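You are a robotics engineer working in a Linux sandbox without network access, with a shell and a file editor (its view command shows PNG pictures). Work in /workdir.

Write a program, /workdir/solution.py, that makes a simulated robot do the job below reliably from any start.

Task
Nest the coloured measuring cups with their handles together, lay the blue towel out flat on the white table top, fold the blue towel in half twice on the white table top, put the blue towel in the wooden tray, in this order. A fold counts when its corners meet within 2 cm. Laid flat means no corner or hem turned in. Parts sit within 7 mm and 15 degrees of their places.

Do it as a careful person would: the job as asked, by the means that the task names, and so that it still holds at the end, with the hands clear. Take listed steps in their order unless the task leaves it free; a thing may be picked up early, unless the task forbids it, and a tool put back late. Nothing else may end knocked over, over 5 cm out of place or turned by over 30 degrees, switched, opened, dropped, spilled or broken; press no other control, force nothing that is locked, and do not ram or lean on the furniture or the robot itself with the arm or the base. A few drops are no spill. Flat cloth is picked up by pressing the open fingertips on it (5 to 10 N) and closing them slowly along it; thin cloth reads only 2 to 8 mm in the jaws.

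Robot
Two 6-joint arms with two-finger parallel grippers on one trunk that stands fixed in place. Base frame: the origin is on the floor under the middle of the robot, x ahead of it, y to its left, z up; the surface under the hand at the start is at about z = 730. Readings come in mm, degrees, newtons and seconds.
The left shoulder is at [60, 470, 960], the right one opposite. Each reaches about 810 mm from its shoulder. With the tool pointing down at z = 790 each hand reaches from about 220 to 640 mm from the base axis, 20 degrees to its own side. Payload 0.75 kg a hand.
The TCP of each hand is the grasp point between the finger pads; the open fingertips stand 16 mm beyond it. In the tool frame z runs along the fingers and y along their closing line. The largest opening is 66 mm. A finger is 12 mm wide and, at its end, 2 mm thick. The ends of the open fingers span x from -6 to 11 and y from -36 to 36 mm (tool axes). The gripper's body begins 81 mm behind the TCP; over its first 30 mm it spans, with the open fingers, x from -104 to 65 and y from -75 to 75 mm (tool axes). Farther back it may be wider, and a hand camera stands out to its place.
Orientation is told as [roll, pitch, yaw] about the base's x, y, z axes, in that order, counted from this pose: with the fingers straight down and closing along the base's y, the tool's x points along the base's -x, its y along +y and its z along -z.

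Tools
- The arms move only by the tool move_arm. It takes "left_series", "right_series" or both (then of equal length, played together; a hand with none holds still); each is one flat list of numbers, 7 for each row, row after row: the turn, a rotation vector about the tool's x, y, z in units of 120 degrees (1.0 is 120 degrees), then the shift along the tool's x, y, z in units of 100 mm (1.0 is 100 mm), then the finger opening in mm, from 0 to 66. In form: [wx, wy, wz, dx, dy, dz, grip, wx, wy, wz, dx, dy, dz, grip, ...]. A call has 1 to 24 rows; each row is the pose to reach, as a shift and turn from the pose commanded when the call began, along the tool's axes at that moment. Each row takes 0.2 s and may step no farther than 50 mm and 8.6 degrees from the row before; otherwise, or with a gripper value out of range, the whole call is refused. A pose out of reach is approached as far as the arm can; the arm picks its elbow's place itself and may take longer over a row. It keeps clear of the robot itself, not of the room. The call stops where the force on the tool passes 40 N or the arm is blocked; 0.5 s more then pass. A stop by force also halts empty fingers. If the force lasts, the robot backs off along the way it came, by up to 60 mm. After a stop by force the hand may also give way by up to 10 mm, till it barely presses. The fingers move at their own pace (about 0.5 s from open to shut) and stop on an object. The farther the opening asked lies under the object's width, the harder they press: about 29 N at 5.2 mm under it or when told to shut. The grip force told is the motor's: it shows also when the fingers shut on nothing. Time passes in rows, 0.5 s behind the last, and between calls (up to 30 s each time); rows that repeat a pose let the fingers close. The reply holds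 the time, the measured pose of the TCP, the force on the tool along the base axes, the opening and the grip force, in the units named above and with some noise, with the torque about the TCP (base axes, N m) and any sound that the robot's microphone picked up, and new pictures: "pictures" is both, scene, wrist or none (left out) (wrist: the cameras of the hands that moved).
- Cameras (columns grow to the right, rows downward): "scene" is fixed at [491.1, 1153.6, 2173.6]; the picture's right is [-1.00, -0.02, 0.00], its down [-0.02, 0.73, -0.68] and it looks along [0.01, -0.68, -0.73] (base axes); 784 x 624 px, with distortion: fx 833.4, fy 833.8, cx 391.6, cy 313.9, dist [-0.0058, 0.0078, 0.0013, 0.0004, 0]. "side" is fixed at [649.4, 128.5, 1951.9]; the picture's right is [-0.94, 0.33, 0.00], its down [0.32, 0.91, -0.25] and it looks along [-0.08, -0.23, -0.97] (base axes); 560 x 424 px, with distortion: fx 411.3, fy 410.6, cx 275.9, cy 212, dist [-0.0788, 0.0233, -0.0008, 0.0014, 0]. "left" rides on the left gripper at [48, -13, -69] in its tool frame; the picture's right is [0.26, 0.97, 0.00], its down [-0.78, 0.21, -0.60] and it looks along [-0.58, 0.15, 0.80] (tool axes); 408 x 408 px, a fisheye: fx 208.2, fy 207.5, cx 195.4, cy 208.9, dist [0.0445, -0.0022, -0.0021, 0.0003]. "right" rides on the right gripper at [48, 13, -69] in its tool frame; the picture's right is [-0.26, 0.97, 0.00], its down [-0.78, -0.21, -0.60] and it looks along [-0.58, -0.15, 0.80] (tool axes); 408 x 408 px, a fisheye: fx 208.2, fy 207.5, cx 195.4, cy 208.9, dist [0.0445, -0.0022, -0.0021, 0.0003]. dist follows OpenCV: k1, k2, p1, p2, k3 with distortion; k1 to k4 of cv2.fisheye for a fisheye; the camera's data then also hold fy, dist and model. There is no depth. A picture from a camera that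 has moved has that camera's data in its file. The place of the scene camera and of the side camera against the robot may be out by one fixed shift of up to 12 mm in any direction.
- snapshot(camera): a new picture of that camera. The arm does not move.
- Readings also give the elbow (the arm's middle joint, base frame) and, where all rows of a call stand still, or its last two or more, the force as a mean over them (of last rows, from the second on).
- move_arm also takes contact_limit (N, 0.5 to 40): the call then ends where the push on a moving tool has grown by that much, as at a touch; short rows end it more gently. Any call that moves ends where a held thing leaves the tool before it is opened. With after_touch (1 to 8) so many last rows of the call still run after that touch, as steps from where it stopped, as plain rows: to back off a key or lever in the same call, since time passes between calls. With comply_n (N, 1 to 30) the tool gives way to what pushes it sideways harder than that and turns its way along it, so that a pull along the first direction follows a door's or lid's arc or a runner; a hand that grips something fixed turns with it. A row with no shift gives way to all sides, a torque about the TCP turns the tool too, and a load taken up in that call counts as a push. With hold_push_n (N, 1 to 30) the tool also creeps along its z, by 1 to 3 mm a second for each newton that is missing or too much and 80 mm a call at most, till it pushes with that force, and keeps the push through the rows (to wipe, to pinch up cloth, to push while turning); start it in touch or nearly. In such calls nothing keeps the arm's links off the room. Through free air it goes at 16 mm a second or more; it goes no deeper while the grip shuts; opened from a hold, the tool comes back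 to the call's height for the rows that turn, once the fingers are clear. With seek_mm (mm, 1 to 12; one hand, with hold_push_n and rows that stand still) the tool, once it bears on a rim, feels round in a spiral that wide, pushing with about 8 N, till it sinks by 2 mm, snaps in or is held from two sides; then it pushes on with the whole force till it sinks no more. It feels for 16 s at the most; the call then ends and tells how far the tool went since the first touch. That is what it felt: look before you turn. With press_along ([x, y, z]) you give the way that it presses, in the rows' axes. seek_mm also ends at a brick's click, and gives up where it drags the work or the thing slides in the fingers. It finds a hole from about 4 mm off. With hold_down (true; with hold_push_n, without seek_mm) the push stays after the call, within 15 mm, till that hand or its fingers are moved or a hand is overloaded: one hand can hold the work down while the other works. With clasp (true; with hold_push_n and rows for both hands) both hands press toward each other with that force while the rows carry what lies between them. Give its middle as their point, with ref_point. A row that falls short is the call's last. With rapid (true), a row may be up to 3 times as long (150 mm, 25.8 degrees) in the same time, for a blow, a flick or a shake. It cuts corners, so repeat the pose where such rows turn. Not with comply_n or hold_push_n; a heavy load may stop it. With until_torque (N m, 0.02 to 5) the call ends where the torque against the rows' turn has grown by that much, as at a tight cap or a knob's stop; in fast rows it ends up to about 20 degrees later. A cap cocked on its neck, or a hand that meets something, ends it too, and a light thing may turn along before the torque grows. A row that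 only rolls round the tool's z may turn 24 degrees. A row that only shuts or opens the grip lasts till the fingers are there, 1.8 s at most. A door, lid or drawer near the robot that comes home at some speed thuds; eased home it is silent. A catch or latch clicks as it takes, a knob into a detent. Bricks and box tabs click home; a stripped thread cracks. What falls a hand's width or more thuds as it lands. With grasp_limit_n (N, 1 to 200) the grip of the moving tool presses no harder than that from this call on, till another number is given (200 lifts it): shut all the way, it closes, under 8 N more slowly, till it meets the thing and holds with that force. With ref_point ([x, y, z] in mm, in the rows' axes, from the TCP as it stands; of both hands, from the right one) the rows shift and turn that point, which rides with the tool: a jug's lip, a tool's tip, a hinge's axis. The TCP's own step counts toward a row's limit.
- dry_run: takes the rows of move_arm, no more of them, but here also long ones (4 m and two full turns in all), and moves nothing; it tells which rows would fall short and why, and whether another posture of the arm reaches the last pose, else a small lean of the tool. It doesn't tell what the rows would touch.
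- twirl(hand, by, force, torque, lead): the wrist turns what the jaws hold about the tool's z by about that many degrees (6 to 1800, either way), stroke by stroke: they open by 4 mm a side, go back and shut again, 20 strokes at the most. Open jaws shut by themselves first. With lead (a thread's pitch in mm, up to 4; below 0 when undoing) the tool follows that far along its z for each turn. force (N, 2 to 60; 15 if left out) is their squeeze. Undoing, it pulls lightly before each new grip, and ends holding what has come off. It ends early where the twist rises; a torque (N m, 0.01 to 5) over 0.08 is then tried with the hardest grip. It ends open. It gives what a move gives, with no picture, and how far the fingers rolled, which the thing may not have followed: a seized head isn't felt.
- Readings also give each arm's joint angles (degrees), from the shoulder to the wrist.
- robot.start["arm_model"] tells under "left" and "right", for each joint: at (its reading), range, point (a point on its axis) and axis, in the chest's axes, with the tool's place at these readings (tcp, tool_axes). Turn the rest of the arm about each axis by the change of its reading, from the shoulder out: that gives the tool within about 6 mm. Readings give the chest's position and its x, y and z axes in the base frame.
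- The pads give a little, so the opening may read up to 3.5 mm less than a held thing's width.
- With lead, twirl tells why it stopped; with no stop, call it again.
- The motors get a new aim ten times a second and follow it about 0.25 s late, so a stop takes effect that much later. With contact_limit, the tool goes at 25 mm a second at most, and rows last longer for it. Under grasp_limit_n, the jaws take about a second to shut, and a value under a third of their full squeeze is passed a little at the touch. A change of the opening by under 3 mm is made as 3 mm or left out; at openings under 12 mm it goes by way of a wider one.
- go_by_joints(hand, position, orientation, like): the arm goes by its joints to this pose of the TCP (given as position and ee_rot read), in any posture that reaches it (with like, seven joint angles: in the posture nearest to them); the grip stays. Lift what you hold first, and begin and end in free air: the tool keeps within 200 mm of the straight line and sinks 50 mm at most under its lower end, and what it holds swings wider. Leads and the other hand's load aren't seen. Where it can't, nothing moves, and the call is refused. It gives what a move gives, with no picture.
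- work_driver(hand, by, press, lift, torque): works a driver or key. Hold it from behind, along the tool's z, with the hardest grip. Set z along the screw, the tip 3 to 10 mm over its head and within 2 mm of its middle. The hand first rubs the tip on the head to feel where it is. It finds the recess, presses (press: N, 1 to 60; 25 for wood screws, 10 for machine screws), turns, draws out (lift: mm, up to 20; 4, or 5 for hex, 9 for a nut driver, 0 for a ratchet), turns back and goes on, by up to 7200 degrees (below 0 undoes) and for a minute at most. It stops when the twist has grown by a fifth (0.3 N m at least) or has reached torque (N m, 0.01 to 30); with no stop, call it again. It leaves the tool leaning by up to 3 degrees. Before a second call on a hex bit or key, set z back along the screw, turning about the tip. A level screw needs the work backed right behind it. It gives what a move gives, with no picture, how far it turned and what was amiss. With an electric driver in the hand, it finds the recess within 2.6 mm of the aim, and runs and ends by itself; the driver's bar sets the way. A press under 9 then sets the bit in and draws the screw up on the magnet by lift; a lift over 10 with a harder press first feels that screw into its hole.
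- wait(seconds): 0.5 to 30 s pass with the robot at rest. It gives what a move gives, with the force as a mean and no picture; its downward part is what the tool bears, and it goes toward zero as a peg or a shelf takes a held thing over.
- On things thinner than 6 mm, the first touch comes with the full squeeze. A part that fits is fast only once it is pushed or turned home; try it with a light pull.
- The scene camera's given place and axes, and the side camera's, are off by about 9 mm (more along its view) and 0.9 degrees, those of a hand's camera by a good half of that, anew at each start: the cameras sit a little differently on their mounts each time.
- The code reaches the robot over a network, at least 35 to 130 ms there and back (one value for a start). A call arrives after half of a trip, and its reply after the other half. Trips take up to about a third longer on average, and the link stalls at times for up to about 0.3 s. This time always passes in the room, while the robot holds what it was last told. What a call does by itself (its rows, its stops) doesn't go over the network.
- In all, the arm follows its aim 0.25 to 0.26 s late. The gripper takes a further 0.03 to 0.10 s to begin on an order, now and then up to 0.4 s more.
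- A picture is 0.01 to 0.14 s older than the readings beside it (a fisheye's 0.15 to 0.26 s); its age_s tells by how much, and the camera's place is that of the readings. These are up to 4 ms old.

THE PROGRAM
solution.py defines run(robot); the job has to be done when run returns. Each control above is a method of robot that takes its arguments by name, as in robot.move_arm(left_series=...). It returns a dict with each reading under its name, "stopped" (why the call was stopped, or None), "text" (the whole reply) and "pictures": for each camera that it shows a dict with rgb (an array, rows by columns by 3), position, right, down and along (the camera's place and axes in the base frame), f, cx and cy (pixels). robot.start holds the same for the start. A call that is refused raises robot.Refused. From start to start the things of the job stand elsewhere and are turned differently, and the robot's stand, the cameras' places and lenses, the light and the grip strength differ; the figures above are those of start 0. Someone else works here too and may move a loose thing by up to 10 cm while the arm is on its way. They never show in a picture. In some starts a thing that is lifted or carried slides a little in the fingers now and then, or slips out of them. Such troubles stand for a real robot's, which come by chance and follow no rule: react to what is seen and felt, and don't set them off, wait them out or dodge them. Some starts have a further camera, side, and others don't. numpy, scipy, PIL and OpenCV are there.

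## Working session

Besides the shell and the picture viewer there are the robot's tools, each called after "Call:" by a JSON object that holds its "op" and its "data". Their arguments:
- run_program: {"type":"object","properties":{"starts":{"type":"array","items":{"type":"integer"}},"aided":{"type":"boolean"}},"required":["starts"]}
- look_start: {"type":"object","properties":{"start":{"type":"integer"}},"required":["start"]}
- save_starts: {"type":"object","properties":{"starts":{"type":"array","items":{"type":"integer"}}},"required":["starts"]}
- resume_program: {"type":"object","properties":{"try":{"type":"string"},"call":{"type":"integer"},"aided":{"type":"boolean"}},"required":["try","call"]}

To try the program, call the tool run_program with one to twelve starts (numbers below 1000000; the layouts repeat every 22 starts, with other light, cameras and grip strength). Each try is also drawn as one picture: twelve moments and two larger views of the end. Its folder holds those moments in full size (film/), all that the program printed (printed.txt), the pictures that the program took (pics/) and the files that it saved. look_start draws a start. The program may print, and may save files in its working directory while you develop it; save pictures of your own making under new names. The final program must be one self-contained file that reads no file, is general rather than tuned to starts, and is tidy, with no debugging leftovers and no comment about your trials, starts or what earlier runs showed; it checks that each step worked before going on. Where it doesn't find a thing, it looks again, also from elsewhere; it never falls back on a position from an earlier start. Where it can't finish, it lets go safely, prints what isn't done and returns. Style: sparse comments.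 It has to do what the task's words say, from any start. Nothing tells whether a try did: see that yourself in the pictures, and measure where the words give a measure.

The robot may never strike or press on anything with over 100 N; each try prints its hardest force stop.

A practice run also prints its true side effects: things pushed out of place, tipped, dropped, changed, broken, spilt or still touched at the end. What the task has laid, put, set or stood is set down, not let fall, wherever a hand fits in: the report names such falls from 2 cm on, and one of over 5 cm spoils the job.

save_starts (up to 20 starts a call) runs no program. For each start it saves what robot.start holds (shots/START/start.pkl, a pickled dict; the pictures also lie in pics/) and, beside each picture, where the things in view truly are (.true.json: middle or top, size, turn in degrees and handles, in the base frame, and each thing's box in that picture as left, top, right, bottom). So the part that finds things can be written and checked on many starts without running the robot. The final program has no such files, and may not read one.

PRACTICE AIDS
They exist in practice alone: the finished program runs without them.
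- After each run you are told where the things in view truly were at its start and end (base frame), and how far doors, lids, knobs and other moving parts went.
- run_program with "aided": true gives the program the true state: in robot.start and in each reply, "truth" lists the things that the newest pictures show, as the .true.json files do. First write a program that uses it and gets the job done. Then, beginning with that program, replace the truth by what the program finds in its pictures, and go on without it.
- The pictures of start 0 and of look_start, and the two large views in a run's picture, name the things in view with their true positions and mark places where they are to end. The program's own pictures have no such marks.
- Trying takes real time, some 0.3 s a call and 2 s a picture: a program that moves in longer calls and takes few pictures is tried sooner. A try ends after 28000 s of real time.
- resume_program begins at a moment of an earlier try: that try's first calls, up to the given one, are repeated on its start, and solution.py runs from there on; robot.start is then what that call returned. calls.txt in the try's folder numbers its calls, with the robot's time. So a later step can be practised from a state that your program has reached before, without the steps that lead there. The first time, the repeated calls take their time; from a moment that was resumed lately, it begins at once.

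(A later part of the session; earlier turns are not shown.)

```bash
cd /workdir; wc -l src/*.py dev/*.py; cat src/p7_towel.py
```

```text
   157 src/p1_geom.py
   263 src/p2_arm.py
   351 src/p3_sight.py
   449 src/p4_cups.py
   237 src/p5_cloth.py
   150 src/p6_hands.py
   628 src/p7_towel.py
    22 src/p9_run.py
    30 dev/base0.py
    38 dev/cam0.py
    87 dev/cup0.py
   114 dev/devlib.py
    59 dev/e1.py
    18 dev/e10.py
    14 dev/e11.py
    23 dev/e12.py
    17 dev/e13.py
    19 dev/e14.py
    26 dev/e15.py
    18 dev/e16.py
    17 dev/e17.py
    17 dev/e18.py
    21 dev/e19.py
    54 dev/e2.py
    71 dev/e3.py
    26 dev/e4.py
    13 dev/e5.py
    18 dev/e6.py
    19 dev/e7.py
    16 dev/e8.py
    13 dev/e9.py
    80 dev/exp_base.py
     9 dev/full.py
    39 dev/g1.py
    17 dev/k1.py
    28 dev/kin0.py
  2257 dev/lib.py
    16 dev/mont.py
   189 dev/oldlib.py
     1 dev/styles.py
    33 dev/x1.py
    24 dev/x2.py
    40 dev/ybase.py
   188 dev/ybase_old.py
  5926 total


# ---------------------------------------------------------------- spreading, folding and stowing the towel

# Stations of the first fold: distance from the crease's place, height, roll of the hands, share of their lean.
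FIRST_FOLD = [(190, 230, 10, 1), (270, 225, 15, 1), (250, 202, 15, 1), (215, 190, 15, 1), (185, 173, 15, 1),
              (140, 140, 20, 0.85), (70, 70, 22, 0.5), (20, 10, 25, 0.25)]
FIRST_WAY, SECOND_WAY = 8.0, -15.0
SIZES = [(WIDTH - 7, LENGTH - 7), (LENGTH / 2 - 7, WIDTH - 3), (WIDTH / 2 - 2, LENGTH / 2 - 7)]
HANG = 262.0
# The first crease is set slightly askew, since the second fold shifts the layers the other way.
SKEW = -1.5, 3.5


class Towel:
    def __init__(self, rig, cups):
        self.rig, self.cups = rig, cups
        self.sides = {rig.left: 1, rig.right: -1}
        self.tray = self.heights = self.lane = self.near = None
        self.middle = -90.0
        self.laid = []
        self.misses = self.trails = self.lays = 0

    # What is where

    def look_at_tray(self, pictures=1):
        """Finds the tray and notes how high things stand on the table. Returns the pictures."""
        rig, arm, views = self.rig, self.rig.right, []
        arm.grip = OPEN
        place = at((450, -470), 0) if self.tray is None else self.tray[:3, 3]
        for aside in ((0, -70), (90, 0), (-90, 0), (0, 150)):
            bring(rig, {arm: outstretched(arm, fingertips(at(place[:2] + aside, TABLE + 270), 90))})
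            views += rig.look(arm)
            tray = find_tray(views)
            if tray is not None:
                self.tray = tray
                if len(views) >= pictures and norm((tray[:3, 3] - place)[:2]) < 45 + 100 * (len(views) > 1):
                    break
        if self.tray is None:
            raise Trouble("the tray is not to be seen")
        outside = (np.abs(carry(inv(self.tray), MAP)[..., :2]) - np.array(TRAY[:2]) / 2).max(-1)
        self.heights = np.float32(np.where(outside > 0, 0, np.where(outside > -12, TRAY[2], TRAY_FLOOR)))
        for cup in self.cups:
            for point, radius in zip(*cup.footprint()):
                self.heights[norm((MAP - point)[..., :2]) < radius] = cup.foot + cup.height - TABLE
        lane, ys = self.heights[:, np.abs(MAP[0, :, 0] - 430) < 150].any(1), MAP[:, 0, 1]
        self.lane = ys[lane & (ys < -90)].max(initial=-400), ys[lane & (ys > -90)].min(initial=220)
        self.middle = np.clip(np.mean(self.lane), -130, -55)
        return views

    def chart(self, *places):
        """Looks down from each of the places, which give a point and a yaw per arm."""
        views = []
        for place in places:
            for arm in place:
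                arm.grip = OPEN
            bring(self.rig, {arm: outstretched(arm, fingertips(at(point, TABLE + 235), yaw)) for arm, (point, yaw) in place.items()})
            views += self.rig.look(*place)
        return Chart(views)

    def scan(self):
        chart = self.chart(*[{arm: ((x, self.middle + 15 + side * aside), -10 * side) for arm, side in self.sides.items()}
                             for x, aside in ((335, 150), (490, 170))])
        self.near = near_edge(chart.views) if self.near is None else self.near
        return chart

    def touches(self, T):
        points = carry(T, HAND)
        heights = on_map(cv2.dilate(self.heights, disc(7)), points[None])[0]
        return ((heights > TRAY_FLOOR) & (points[:, 2] < TABLE + heights + 8)).any()

    # Taking hold and letting go

    def pinch_pose(self, arm, bites, slack=20, flips=(0,)):
        """The easiest pose for one of the pinches, each a point and the bearing of its ridge; or None."""
        options = []
        for rank, (point, yaw) in enumerate(bites):
            point = at(point, TABLE + min(TRAY_FLOOR, on_map(self.heights, point[None, None])[0, 0]))
            for twist, flip, lean in itertools.product(range(-slack, slack + 1, 10), flips, (0, 10, -10, 20, -20, 28, -28, 35, -35)):
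                T = fingertips(point, yaw + twist + flip, lean)
                if strain(arm, T) < 578 and clearance(T) > 0:
                    options.append((15 * rank + abs(lean) + 2 * abs(twist) + 0.1 * flip + 0.6 * max(0, strain(arm, T) - 550), T))
        for _, T in sorted(options, key=lambda option: option[0]):
            qs = [reach_for(arm, shifted(T, UP * h)) for h in (0, 80)]
            if all(q is not None and arm.room(q) > 2 and q[4] > 12 for q in qs) and not self.touches(T):
                return T
        return None

    def bites(self, chart, corner):
        """Pinches at the corner; after a miss they lie farther in and come in the other order."""
        bites = [(point + heading(corner.inward) * 5 * (self.misses % 4), yaw) for point, yaw in chart.bites(corner, PINCH)]
        return bites[::-1] if self.misses % 2 else bites

    def pinch(self, poses):
        rig, arms = self.rig, list(poses)
        hover(rig, poses, PINCH)
        alight(rig, poses)
        rub(rig, arms, 9, PRESS + 1.5 * (self.misses % 3))
        nip(rig, arms)
        print('   shut', [(arm.name, tip_of(poses[arm]).round(), arm.width, arm.squeeze) for arm in poses])  # DEBUG
        self.misses += 1
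        if not all(arm.holds() for arm in arms):
            rub(rig, arms, PINCH)
            raise Trouble("a pinch missed the towel")
        sweep(rig, [{arm: shifted(arm.wanted(), UP * h) for arm in arms} for h in (8, 25, 70)], 35)
        note(rig.robot, 'pinch', w=[(arm.name, arm.width, arm.squeeze) for arm in poses])  # DEBUG
        self.misses = 0

    def withdraw(self, arms):
        """Opens the hands that are low and lifts them clear."""
        arms = [arm for arm in arms if tip_of(arm.wanted())[2] < TABLE + 110]
        if arms:
            self.rig.fingers(arms, PINCH)
            self.rig.follow({arm: [outstretched(arm, shifted(arm.wanted(), UP * h)) for h in (25, 100)] for arm in arms})

    def retried(self, arm, attempt):
        """Lets one hand try up to three times while the other keeps its hold."""
        for retries in (2, 1, 0):
            try:
                return attempt()
            except Trouble as trouble:
                if not retries or not any(other.holds() for other in self.rig.arms if other is not arm):
                    raise
                print(trouble)
                self.withdraw([arm])

    def let_go(self):
        """Lays down whatever the hands still hold and lifts them clear."""
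        rig, paths = self.rig, {}
        holding = [arm for arm in rig.arms if arm.holds()]
        self.withdraw([arm for arm in rig.arms if arm not in holding])
        if len(holding) == 1:
            park(rig, rig.left if holding[0] is rig.right else rig.right)
        for arm in holding:
            spot = tip = tip_of(arm.wanted())
            if tip[2] > TABLE + 130:
                aside = 180 if len(holding) == 2 else 80
                spot = at(tip[:2].clip((320, self.middle - aside), (520, self.middle + aside)), 0)
            low = TABLE + 18 + on_map(cv2.dilate(self.heights, disc(45)), spot[None, None])[0, 0]
            yaw = bearing(arm.wanted()[:3, 1]) - 90
            paths[arm] = [outstretched(arm, fingertips(at(spot, z), yaw)) for z in ((tip[2] + low) / 2, low)]
        if holding:
            rig.follow(paths, step=25)
            self.withdraw(holding)

    def recover(self):
        try:
            self.let_go()
        except Trouble:
            self.rig.fingers(self.rig.arms, PINCH)
            park(self.rig, *self.rig.arms)

    # From a heap to a bare hem

    def grab(self, chart):
        """Pinches the heap with the right hand, best by the corner that has trailed. Else the left hand draws it nearer."""
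        rig = self.rig
        corners = sorted(chart.corners, key=lambda corner: corner.tip[1] * (-1 if self.trails else 1) - 20 * corner.square)
        inside = MAP[cv2.erode(chart.mask, disc(20)) > 0][::60]
        spots = [self.bites(chart, corner) for corner in corners]
        spots += [[(point, 45), (point, -45)] for point in inside[norm(inside - rig.right.shoulder).argsort()]]
        for arm, other in (rig.arms[::-1], rig.arms):
            for bites in spots[self.misses // 2:] + spots:
                grasp = self.pinch_pose(arm, bites, 40)
                if grasp is not None:
                    park(rig, other)
                    self.pinch({arm: grasp})
                    if arm is rig.left:
                        sweep(rig, [{arm: outstretched(arm, fingertips(np.array([380, -60, TABLE + 250]), -45))}])
                    return
        raise Trouble("the towel is out of reach")

    def trail(self):
        """Hangs the towel from the right hand and draws it out so that its lowest corner trails. Returns its length."""
        rig, left, right = self.rig, self.rig.left, self.rig.right
        top = np.array([360, 88, TABLE + 535])
        bring(rig, {right: outstretched(right, fingertips(np.array([380, -120, TABLE + 300]), 20, 20, 50))})
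        sweep(rig, [{right: fingertips(top, 60, 80)}], 30)
        left.grip = OPEN
        bring(rig, {left: fingertips(np.array([370, 320, TABLE + 140]), -92, 40)})
        length = hanging_length(rig.look(left)[0], tip_of(right.tool()))
        note(rig.robot, 'hang', length=length, tip=tip_of(right.tool()))  # DEBUG
        scale = np.clip(length + 20, 320, 520)
        sweep(rig, [{right: outstretched(right, fingertips(np.array([x, top[1] - scale * run, TABLE + scale * height]), yaw, 22))}
                    for x, run, height, yaw in ((358, 0.04, 0.94, 65), (355, 0.21, 0.8, 75), (350, 0.58, 0.51, 90), (340, 0.94, 0.21, 90))])
        return length

    def take_end(self):
        """Pinches the trailing corner with the left hand."""
        left = self.rig.left
        chart = self.chart({left: ((310, 0), 0)}, {left: ((390, -60), 0)})
        corner = max(chart.corners, key=lambda corner: corner.tip[1], default=None)
        if corner is None:
            raise Trouble("the towel's lowest corner is not to be seen")
        note(self.rig.robot, 'end', corner=corner.__dict__)  # DEBUG
        grasp = self.pinch_pose(left, self.bites(chart, corner), 40)
        if grasp is None:
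            raise Trouble("the towel's lowest corner is out of reach")
        self.pinch({left: grasp})

    def take_hem(self):
        """Pinches the far end of the long hem that starts in the left hand. Returns the hem, or None if it is covered."""
        right = self.rig.right
        chart = self.chart({right: ((310, self.middle - 150), 10)}, {right: ((350, self.middle - 20), 20)})
        held = at(tip_of(self.rig.left.tool()), TABLE) + 28 * heading(90)
        options = [(chart.hem(held, corner.tip), corner) for corner in chart.corners
                   if 370 < norm(corner.tip - held) < 460 and corner.tip[0] < held[0] - 120]
        score, corner = max(options, key=lambda option: option[0], default=(0, None))
        note(self.rig.robot, 'hem', score=score, held=held, corner=corner and corner.__dict__)  # DEBUG
        grips = self.corner_grips(chart, {right: corner}, corner.tip - held) if score > 0.6 else None
        if grips is None:
            return None
        self.pinch(grips)
        return corner.tip - held

    def double_over(self, chart):
        """Lays the towel out doubled along a diagonal, which bares a long hem, and opens it by that hem."""
        rig, left, right = self.rig, self.rig.left, self.rig.right
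        self.laid = []
        self.grab(chart)
        if not right.holds():
            return self.let_go()
        length = self.trail()
        self.trails += 1
        if length < 395 - 5 * self.trails:
            return self.let_go()
        self.retried(left, self.take_end)
        self.trails = 0

        def pair(x, height, width):
            return {arm: outstretched(arm, fingertips(np.array([x, self.middle - 12 + side * width / 2, TABLE + height]), -90 * side, 10))
                    for arm, side in self.sides.items()}

        width = min(norm(tip_of(left.tool()) - tip_of(right.tool())), 410)
        sweep(rig, [pair(340, 240, width)], 25)
        width = tauten(rig, lambda width: pair(330, 320, width), width, 455, 18)
        self.drape_away(lambda x, height: pair(x, height, width), 235 if width > 385 else HANG)
        self.withdraw([right])
        hem = self.retried(right, self.take_hem)
        return self.withdraw([left]) if hem is None else self.lay_roughly(hem)

    # From a bare hem to a flat towel

    def hems(self, chart):
        """Long hems that lie on top: how promising each is, its corners from the left, and whether it is near and clean."""
        found = []
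        for a, b in itertools.permutations(chart.corners, 2):
            length = norm(b.tip - a.tip)
            if 335 < length < 455 and abs((b.tip - a.tip)[1]) > 200:
                score, bulge, near = chart.hem(a.tip, b.tip), chart.bulge(a.tip, b.tip), b.tip[1] < a.tip[1]
                print('   hem', a.tip[:2], b.tip[:2], round(score, 2), a.square, b.square, round(bulge))  # DEBUG
                if score > 0.6:
                    clean = a.square and b.square and length > 402 and bulge < 13 + len(self.laid)
                    score += a.square + b.square + clean - bulge / 20 + near * (not self.laid)
                    if self.laid[-1:] == [near]:
                        score -= 1.5 if near and self.laid[-2:] != [True] * 2 else 5
                    found.append((score, (a, b) if near else (b, a), near and clean))
        return sorted(found, key=lambda option: -option[0])

    @staticmethod
    def crease_lean(arm, point, yaw):
        return next((lean for lean in range(20, 36, 2) if strain(arm, fingertips(point, yaw, lean)) < 556), 36)

    def threshold(self):
        """The least x at which the hands may start to lay the towel away from the robot."""
        return max(self.near - 20, 225)

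    def site(self):
        """The middle of the place for the flat towel, and the bearing of its short sides."""
        free, taken = (cv2.distanceTransform(np.uint8(mask), cv2.DIST_L2, 5) * CELL for mask in (self.heights == 0, self.heights > 0))
        free -= taken
< truncated lines 318-412 >
...orner_grips(chart, dict(zip(self.rig.arms, corners)), hem)
                if grips is not None:
                    self.pinch(grips)
                    return self.lay_roughly(hem)
        return self.double_over(chart)

    def close_up(self, arm, corner):
        """A pose from which the hand's camera sees the corner from near by."""
        for yaw in np.array([0, -45, 45, -90, 90, -135, 135]) * self.sides[arm]:
            T = outstretched(arm, fingertips(corner - 45 * heading(yaw) + UP * 55, yaw))
            if clearance(T) > 0 and not self.touches(T) and reach_for(arm, T) is not None:
                return T
        return outstretched(arm, fingertips(corner + UP * 135, 0))

    def corner_views(self, box):
        rig, views = self.rig, []
        for corners in ((box[3], box[2]), (box[0], box[1])):
            poses = {arm: self.close_up(arm, corner) for arm, corner in zip(rig.arms, corners)}
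            bring(rig, {arm: shifted(T, UP * 60) for arm, T in poses.items()})
            rig.follow({arm: [T] for arm, T in poses.items()})
            views += rig.look(*rig.arms)
            rig.follow({arm: [shifted(T, UP * 60)] for arm, T in poses.items()})
        return views

    def lies_flat(self, chart, roughly=0):
        """A white corner looks blunt from afar, so a doubtful one is looked at from near by."""
        leeway = roughly + 2 * max(0, self.lays - 10)
        error, blunt = chart.flaws(*SIZES[0])
        if error > 12 + leeway or blunt > 17 + leeway or chart.area < (0.95 - leeway / 400) * LENGTH * WIDTH:
            return False
        if abs(bearing(np.diff(chart.rectangle(), axis=0)[0]) + 95) > 25:
            return False
        if roughly or blunt < 7 + leeway:
            return True
        return Chart(chart.views + self.corner_views(chart.rectangle())).flaws(*SIZES[0])[1] < 8.5 + leeway

    def pat(self, box):
        """Strokes the two far corners outward and presses them down, since pinches leave them standing up."""
        rig, poses, inward = self.rig, {}, {}
        for arm, k in zip(rig.arms, (3, 2)):
            inward[arm] = unit(unit(box[k - 1] - box[k]) + unit(box[k - 3] - box[k]))
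            T = self.pinch_pose(arm, [(box[k] + 8 * inward[arm], bearing(inward[arm]) + 90)], 0, (0, 180))
            if T is not None:
                poses[arm] = shifted(T, 14 * at(T[:2, 2], 0))
        if poses:
            def inside(s, height):
                return {arm: shifted(T, s * inward[arm] + UP * height) for arm, T in poses.items()}

            hover(rig, inside(30, 0), 3)
            rig.lower(inside(30, 0), [22, 12, 7])
            rig.follow({arm: [inside(*point)[arm] for point in ((8, 5), (0, 1))] for arm in poses}, step=4)
            rig.send({arm: arm.aims([arm.goal] * 6, 6) for arm in poses}, landed=True)
            rise(rig, list(poses))

    # The first fold

    def bar(self, centre, width, trailing, leans, roll=0):
        """The hands' poses at the two ends of a crease, facing each other."""
        return {arm: tilted(fingertips(centre + side * width / 2 * heading(trailing + 90), trailing - 90 * side, side * lean), roll, trailing)
                for (arm, side), lean in zip(self.sides.items(), leans)}

    def find_crease(self, chart):
        """Brings the hands over the towel's middle line. Returns its middle, their distance, its normal and their leans."""
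        rig, box = self.rig, chart.rectangle()
        edges = np.array([box[0] + box[1], box[2] + box[3]]) / 2
        along = unit(edges[1] - edges[0])
        aside = np.cross(UP, along)
        stripe = math.copysign(7, dark_stripe(chart.shade, edges.mean(0) - 35 * along, aside, along))
        for inset in range(18, 52, 3):
            ends = edges + np.outer([inset, -18], along)
            leans = np.array([self.crease_lean(arm, end, bearing(along)) for arm, end in zip(rig.arms, ends)])
            leans[0] = max(leans[0], leans[1] - 3)
            if clearance(fingertips(ends[0], bearing(along), leans[0])) > 2:
                break
        width = norm(ends[1] - ends[0])
        # The checks, seen from near by, mark the middle line more finely than the outline does.
        hover(rig, self.bar(ends.mean(0), width, bearing(aside), leans), PINCH)
        shade = mosaic(rig.look(*rig.arms), blueness, TABLE + 2)[0]
        shifts = np.array([dark_stripe(shade, end, aside, way * along) for end, way in zip(ends, (1, -1))]) - stripe
        ends += np.outer(((shifts + CHECKS / 2) % CHECKS - CHECKS / 2).clip(-9, 9) + SKEW, aside)
        note(rig.robot, 'crease', ends=ends, shifts=shifts, stripe=stripe, box=box, leans=leans)  # DEBUG
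        return ends.mean(0), width, bearing(ends[1] - ends[0]) + 90, leans

    def pinch_crease(self, poses):
        rig = self.rig
        alight(rig, poses)
        rub(rig, rig.arms, 11, 6)
        nip(rig, rig.arms)
        if not all(arm.holds() and arm.width < 15 for arm in rig.arms):
            rub(rig, rig.arms, PINCH, 6)
            rise(rig, rig.arms)
            raise Trouble("the crease did not come up between the fingers")

    def fold_once(self, chart):
        """Pinches both ends of the middle line, lifts it, and lays the doubled towel down with the crease nearest."""
        rig, d = self.rig, heading(FIRST_WAY)
        middle, width, lying, leans = self.find_crease(chart)
        self.pinch_crease(self.bar(middle, width, lying, leans))
        place = np.array([350, min(-135, self.lane[1] - 260), TABLE])
        stations = [(middle + UP * h, width + wider, lying, leans, 0) for h, wider in ((10, 0), (40, 2), (218, 4))]
        stations += [(place + s * d + UP * height, width + 4, FIRST_WAY if k else (lying + FIRST_WAY) / 2, share * leans, roll)
                     for k, (s, height, roll, share) in enumerate(FIRST_FOLD)]
        stations = [{arm: rolled(arm, T, station[2]) for arm, T in self.bar(*station).items()} for station in stations]
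        sweep(rig, stations[:5])
        sweep(rig, stations[5:], 15)
        rig.fingers(rig.arms, 24)
        rig.follow({arm: [outstretched(arm, shifted(T, UP * height - s * d)) for s, height in ((22, 14), (34, 70))]
                    for arm, T in stations[-1].items()}, step=15)

    # The second fold

    def take_side(self, box):
        """Takes the halved towel by its left side. The right hand lifts the crease so that the left one gets under both layers."""
        rig, left, right = self.rig, self.rig.left, self.rig.right
        along, hinge = unit(box[3] - box[0]), unit(box[3] - box[1])
        inward = bearing(along) - 90
        pin = box[0] + 20 * heading(inward) + 22 * along

        def page(*angles):
            tips = [box[3] + turn(angle * hinge) @ (pin - box[3]) + 3 * UP for angle in angles]
            sweep(rig, [{right: outstretched(right, tilted(fingertips(tip, inward), 22, inward + 90))} for tip in tips], 15)

        def under(depth, height, opening=OPEN):
            return jaws(box[3] - 35 * along + depth * heading(inward) + UP * height, inward, opening, 35)

        scoop(rig, right, pin, inward + 90, 40, 4, 4)
        page(5, 25, 45, 70)
        left.grip = OPEN
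        bring(rig, {left: under(-40, 85)})
        rig.move(left, under(-22, 50))
        rig.lower({left: under(-12, 3)}, [22, 10, 1])
        probe(rig, 'out', 'left')  # DEBUG
        rig.move(left, under(26, 3), step=6)
        page(50, 30)
        openings = steps(OPEN, 8)
        stroke(rig, {left: [under(26, 4, opening) for opening in openings]}, openings, 0)
        nip(rig, [left])
        probe(rig, 'bite', 'left', 'scene')  # DEBUG
        if not left.holds():
            raise Trouble("the open corner did not come between the fingers")
        return inward

    def side_held(self, tip, height, way, roll, width, ahead=0.0):
        """The hands' poses on the side that they hold, by the left fingertips; the right hand may be ahead."""
        tips = at(tip, TABLE + height) + np.array([0 * UP, ahead * heading(way) - width * heading(way + 90)])
        poses = [tilted(fingertips(tips[0], way - 90), roll, way), tilted(fingertips(tips[1], way), 22 if way < -40 else 15, way + 90)]
        return {arm: outstretched(arm, T) if way < -40 else rolled(arm, T, way) for arm, T in zip(self.rig.arms, poses)}

    def fold_again(self, box):
        """Hangs the halved towel by one side, lays it out away from the robot, and brings that side back onto the other."""
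        rig, left, right = self.rig, self.rig.left, self.rig.right
        way, d, n, hang = SECOND_WAY, heading(SECOND_WAY), heading(SECOND_WAY + 90), WIDTH - 25
        inward = self.take_side(box)
        held, aslant = tip_of(left.wanted()), heading(inward) - 0.8 * heading(inward + 90)
        width = min(170, norm(box[3] - box[0]) - 41)
        corner = np.array([385, min(10, self.lane[1] - 100), TABLE])
        start = corner - 55 * d - 12 * n
        sweep(rig, [self.side_held(held + s * aslant, height, inward + twist, roll, width - slack)
                    for s, height, twist, roll, slack in ((5, 95, 3, 30, 8), (25, 180, 15, 20, 3), (50, hang + 30, 35, 10, 0))])
        sweep(rig, [self.side_held(start + s * d, hang + height, way - twist, 10, width) for s, height, twist in ((60, 45, 20), (0, 40, 0))], 14)
        probe(rig, 'uhang', 'scene')  # DEBUG
        path = [(start + s * d, height, 10) for s, height in draping(hang, hang + 35)[:6]]
        path += [(corner + s * d - 30 * n, height, roll) for s, height, roll in ((145, 105, 17), (98, 78, 25), (72, 62, 25))]
        sweep(rig, [self.side_held(tip, height, way, roll, width) for tip, height, roll in path[:4]], 14)  # DEBUG
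        probe(rig, 'uland', 'scene')  # DEBUG
        sweep(rig, [self.side_held(tip, height, way, roll, width) for tip, height, roll in path[4:6]], 14)  # DEBUG
        probe(rig, 'umid', 'scene'); path = path[6:]  # DEBUG
        sweep(rig, [self.side_held(tip, height, way, roll, width) for tip, height, roll in path], 14)
        charts = [Chart([view], TABLE + 2) for view in rig.look(left, right)]
        guess = corner  # DEBUG
        corner = corner + d * charts[0].edge(corner, way, (-65, -25))
        corner = corner - n * charts[0].edge(corner, way - 90, (6, 36))
        ahead = np.clip(charts[1].edge(corner, way, (-185, -145)), -25, 25) - 10
        note(rig.robot, 'upeek', guess=guess, corner=corner, ahead=ahead, tips=[tip_of(a.tool()) for a in rig.arms])  # DEBUG
        *above, end = [self.side_held(corner + s * d - 33 * n, height, way, 35, width, ahead) for s, height in ((53, 32), (41, 20), (41, 7))]
        sweep(rig, above, 12)
        rig.lower(end, [6, 1])
        probe(rig, 'uclosed', 'scene')  # DEBUG
        rig.fingers([right], 24)
        rig.move(right, *[outstretched(right, shifted(end[right], UP * height - s * n)) for s, height in ((3, 16), (14, 40), (30, 90))], step=10)
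        rig.move(left, shifted(end[left], UP * 4))
        rig.fingers([left], 14)
        rig.move(left, *[outstretched(left, shifted(end[left], UP * height - s * d)) for s, height in ((25, 10), (40, 30), (40, 80))], step=10)

    # Stowing

    def stow(self, box):
        """Takes the folded towel by its last crease and draws it, with its open end trailing, into the tray."""
        rig, arm, depth, span = self.rig, self.rig.right, 48, 42
        park(rig, rig.left)
        self.look_at_tray()
        sides = [(box[k] + box[k + 1], bearing(box[k + 1] - box[k]) - 90) for k in (0, 2)]
        ends, first = max(sides, key=lambda side: heading(side[1]) @ heading(-50))
        last = wrap(yaw_of(self.tray)) - 90
        pin = ends / 2 - depth * heading(first)
        lean = scoop(rig, arm, pin, first + 180, OPEN, 3, 8)
        probe(rig, 'taken', 'right', 'scene')  # DEBUG
        # The trailing part follows a curve, and the hand keeps ahead of it along the tangent.
        a, b = pin - (span + 23) * heading(first), at(self.tray[:2, 3], TABLE) - 6 * heading(last)
        t = np.linspace(0, 1, 40)[:, None]
        curve = (1 - t)**3 * a + 3 * t * (1 - t)**2 * (a + 70 * heading(first)) + 3 * t**2 * (1 - t) * (b - 170 * heading(last)) + t**3 * b

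        def held(point, height, way, roll=20):
            return rolled(arm, tilted(fingertips(at(point, TABLE + height), way + 90, lean), roll, way + 180), way + 180)

        path = [held(pin, 12, first)] + [held(p + span * way, 65, bearing(way)) for p, way in zip(curve, unit(np.gradient(curve, axis=0)))]
        landing = [held(b + (span + s) * heading(last), height, last, roll)
                   for s, height, roll in ((11, 40, 17), (23, 16, 14), (31, 26, 14), (41, 50, 7), (43, 105, 0))]
        sweep(rig, [{arm: T} for T in path + landing[:2]], 15)
        probe(rig, 'landed', 'scene')  # DEBUG
        rig.fingers([arm], 20)
        rig.move(arm, *landing[2:], step=10)

    def stowed(self):
        """Tells whether the towel lies folded within the tray."""
        chart = Chart(self.look_at_tray(3), TABLE + TRAY_FLOOR + 5)
        inside = chart.whole and (np.abs(carry(inv(self.tray), chart.outline)[:, :2]) < np.array(TRAY[:2]) / 2 - 3).all()
        return inside and self.folded(chart, 2)

    @staticmethod
    def folded(chart, folds):
        return chart.misfit(*SIZES[folds]) < 15 + 3 * (folds - 1)

    def survey(self):
        if self.tray is None:
            self.look_at_tray()
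        chart = self.scan()
        if not chart.whole:
            chart = Chart(chart.views + self.look_at_tray(3))
        if not chart.found:
            raise Trouble("the towel is not to be seen")
        return chart

    def finish(self):
        """Looks at the towel and takes the next step, until it is stowed. If a fold turns out badly, it is spread anew."""
        folds, tries = None, 0
        for _ in range(70):
            try:
                chart = self.survey()
                on_table = not on_map(self.heights, chart.outline[None]).any()
                stages = (folds + 1, folds) if on_table and folds is not None else ()
                reached = next((stage for stage in stages if 0 < stage < 3 and self.folded(chart, stage)), None)
                if reached is None and on_table and self.lies_flat(chart, 8):
                    self.pat(chart.rectangle())
                    chart = self.survey()
                    reached = 0 if self.lies_flat(chart) else None
                tries = tries + 1 if reached == folds else 0
                folds = reached if tries < 3 else None
                if folds is None:
                    self.spread(chart)
                elif folds == 0:
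                    self.laid = []
                    self.fold_once(chart)
                elif folds == 1:
                    self.fold_again(chart.rectangle())
                else:
                    self.stow(chart.rectangle())
                    if self.stowed():
                        return
            except MISHAPS as trouble:
                print(trouble)
                self.recover()
        raise Trouble("the towel is not folded in the tray")
```

```bash
cd /workdir; cat src/p6_hands.py; cat src/p9_run.py
```

```text
# ---------------------------------------------------------------- handling cloth

PINCH = 50.0
NIP = 7.5
PRESS = 5.0


def fingertips(point, yaw, lean=0.0, toward=None):
    """The tool's pose that has the ends of its fingers at point."""
    return hand_pose(point + UP * 6 * abs(math.sin(math.radians(lean))), yaw, lean, toward) @ pose((-PAD, 0, -TIP))


def tip_of(T):
    return carry(T, (PAD, 0, TIP))


def yaw_at(arm, T):
    """The hand's yaw, counted the way its wrist has turned to it."""
    azimuth = bearing(T[:3, 3] - arm.shoulder)
    return azimuth + wrap(bearing(T[:3, 1]) - 90 - azimuth)


def tilted(T, angle, toward):
    """Turns the tool about its fingertips so that they point more toward the given bearing."""
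    return pose(tip_of(T), turn(angle * heading(toward - 90))) @ pose(-tip_of(T)) @ T


def outstretched(arm, T):
    """Leans the tool away from the shoulder as far as the reach demands."""
    toward = bearing(tip_of(T) - arm.shoulder)
    for angle in range(max(0, int(tip_of(T)[2] - arm.shoulder[2]) // 6), 112, 2):
        if strain(arm, tilted(T, angle, toward)) < 563:
            break
    return tilted(T, angle, toward)


def rolled(arm, T, toward):
    """Like outstretched, but as far as possible by tilting toward the given bearing alone."""
    options = [tilted(T, angle, toward) for angle in range(0, 60, 2)]
    return outstretched(arm, min(options, key=lambda option: max(562, strain(arm, option))))


def jaws(outer, inward, opening, roll, lean=0.0):
    """The tool's pose with one fingertip at outer and the other inward of it, raised by the roll."""
    between = math.cos(math.radians(roll)) * heading(inward) + math.sin(math.radians(roll)) * UP
    return tilted(fingertips(outer + between * opening / 2, inward - 90, lean), roll, inward)


def astride(pin, inward, opening, thickness, lean=0.0):
    """One fingertip on the folded towel at pin, the other on the table outside its edge."""
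    roll = math.degrees(math.asin(min(0.37, thickness / opening)))
    return jaws(pin - opening * math.cos(math.radians(roll)) * heading(inward), inward, opening, roll, lean)


def stroke(rig, paths, openings, push):
    """Presses the fingertips down while they slide through the poses and the openings."""
    aims, grips, closing = {}, {}, openings[-1] < openings[0]
    for arm, path in paths.items():
        goals = [arm.goal]
        for T in path:
            goals.append(arm.solve(T, goals[-1]))
            if goals[-1] is None:
                raise Trouble(f"the {arm.name} hand cannot reach {T[:3, 3].round()}")
        aims[arm] = arm.aims(goals[:1], push / 2) + arm.aims(goals[:1] * 2 + goals[1:], push)
        grips[arm] = np.r_[[arm.grip] * 3, openings]
    rig.send(aims, grips, landed=True, grasp_limit_n=200 if closing else NIP)


def nip(rig, arms):
    """Shuts the fingers on a ridge of cloth, gently so as not to snarl it; a thick one needs more."""
    for force in (NIP, 16):
        if arms:
            rig.send({arm: [arm.aim] * 3 for arm in arms}, {arm: [0] * 3 for arm in arms}, landed=True, grasp_limit_n=force)
        arms = [arm for arm in arms if arm.width > 6.5]


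def steps(start, end):
    """Openings from start to end, in steps that the gripper makes properly."""
    return np.linspace(start, end, int(abs(end - start) / 4.9) + 1)[1:]


def rub(rig, arms, opening, push=PRESS, slide=0 * UP):
    """Opens or shuts the fingers along the cloth while the hands slide by the given amount."""
    openings = steps(arms[0].grip, opening)
    shares = np.arange(1, len(openings) + 1) / len(openings)
    stroke(rig, {arm: [shifted(arm.wanted(), slide * s) for s in shares] for arm in arms}, openings, push)


def hover(rig, poses, opening):
    for arm in poses:
        arm.grip = opening
    bring(rig, {arm: shifted(T, UP * 80) for arm, T in poses.items()})
    rig.follow({arm: [shifted(T, UP * h) for h in (55, 38)] for arm, T in poses.items()})


def alight(rig, poses):
    """Comes down from hovering until the fingertips just touch."""
    rig.lower(poses, [20, 10, 2], step=4.6)


def scoop(rig, arm, pin, inward, opening, thickness, push):
    """Takes a crease: one fingertip holds the towel down at pin while the other slides under it."""
    openings = steps(opening, max(11, opening - 52))
    lean = next((lean for lean in range(0, 40, 3) if strain(arm, astride(pin, inward, openings[-1], thickness, lean)) < 570), 40)
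    start = {arm: astride(pin, inward, opening, thickness, lean)}
    hover(rig, start, opening)
    alight(rig, start)
    stroke(rig, {arm: [shifted(astride(pin, inward, opening, thickness, lean), UP * 2) for opening in openings]}, openings, push)
    nip(rig, [arm])
    if not arm.holds():
        raise Trouble("the crease did not come between the fingers")
    return lean


def bring(rig, poses):
    goals = {arm: reach_for(arm, T) for arm, T in poses.items()}
    if any(q is None for q in goals.values()):
        raise Trouble("a place is out of reach")
    rig.travel(goals)


def rise(rig, arms, height=70.0):
    rig.follow({arm: [shifted(arm.wanted(), UP * h) for h in (8, 25, height)] for arm in arms})


def sweep(rig, stations, step=20.0):
    """Takes the hands through a list of stations, each a pose per arm, and checks that they still hold."""
    rig.follow({arm: [station[arm] for station in stations] for arm in stations[0]}, step=step)
    if not all(arm.holds() for arm in stations[0]):
        raise Trouble("the towel slipped")


def tauten(rig, pair, width, limit, step):
    """Draws the hands apart until the cloth holds them back. pair gives their poses for a width."""
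    while True:
        sweep(rig, [pair(width)], 30)
        span = norm(tip_of(rig.left.tool()) - tip_of(rig.right.tool()))
        print('      span', round(width), round(width - span, 1), rig.left.force[1], rig.right.force[1])  # DEBUG
        if width - span > 8 or width >= limit:
            return min(width, span + 5)
        width = min(width + step, limit)


def draping(hang, run):
    """Distances and heights along which hanging cloth is laid so that its lower end trails all the time."""
    heights = np.array([1.13, 1.03, 0.97, 0.915, 0.75, 0.5, 0.26, 0.1]) * hang
    trailing = np.array([0, 0, 0.12, 0.2, 0.445, 0.725, 0.91, 0.98]) * hang
    return list(zip(trailing + np.array([0, 0.2, 0.4, 0.6, 0.7, 0.8, 0.9, 0.95]) * (run - hang), heights))


# ---------------------------------------------------------------- the job

def run(robot):
    rig = Rig(robot)
    nesting = Nesting(rig)
    towel = Towel(rig, nesting.cups)
    todo = [("nesting the cups", nesting.finish, nesting.let_go),
            ("spreading, folding and stowing the towel", towel.finish, towel.let_go),
            ("the last check of the cups", nesting.check, nesting.let_go)]
    try:
        while todo:
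            todo[0][1]()
            park(rig, *rig.arms)
            todo.pop(0)
        print("Done.")
    except (Trouble, robot.Refused) as trouble:
        print(f"Not done ({trouble}):", "; ".join(name for name, _, _ in todo))
        with contextlib.suppress(Trouble, robot.Refused):
            todo[0][2]()
            park(rig, *rig.arms)
```

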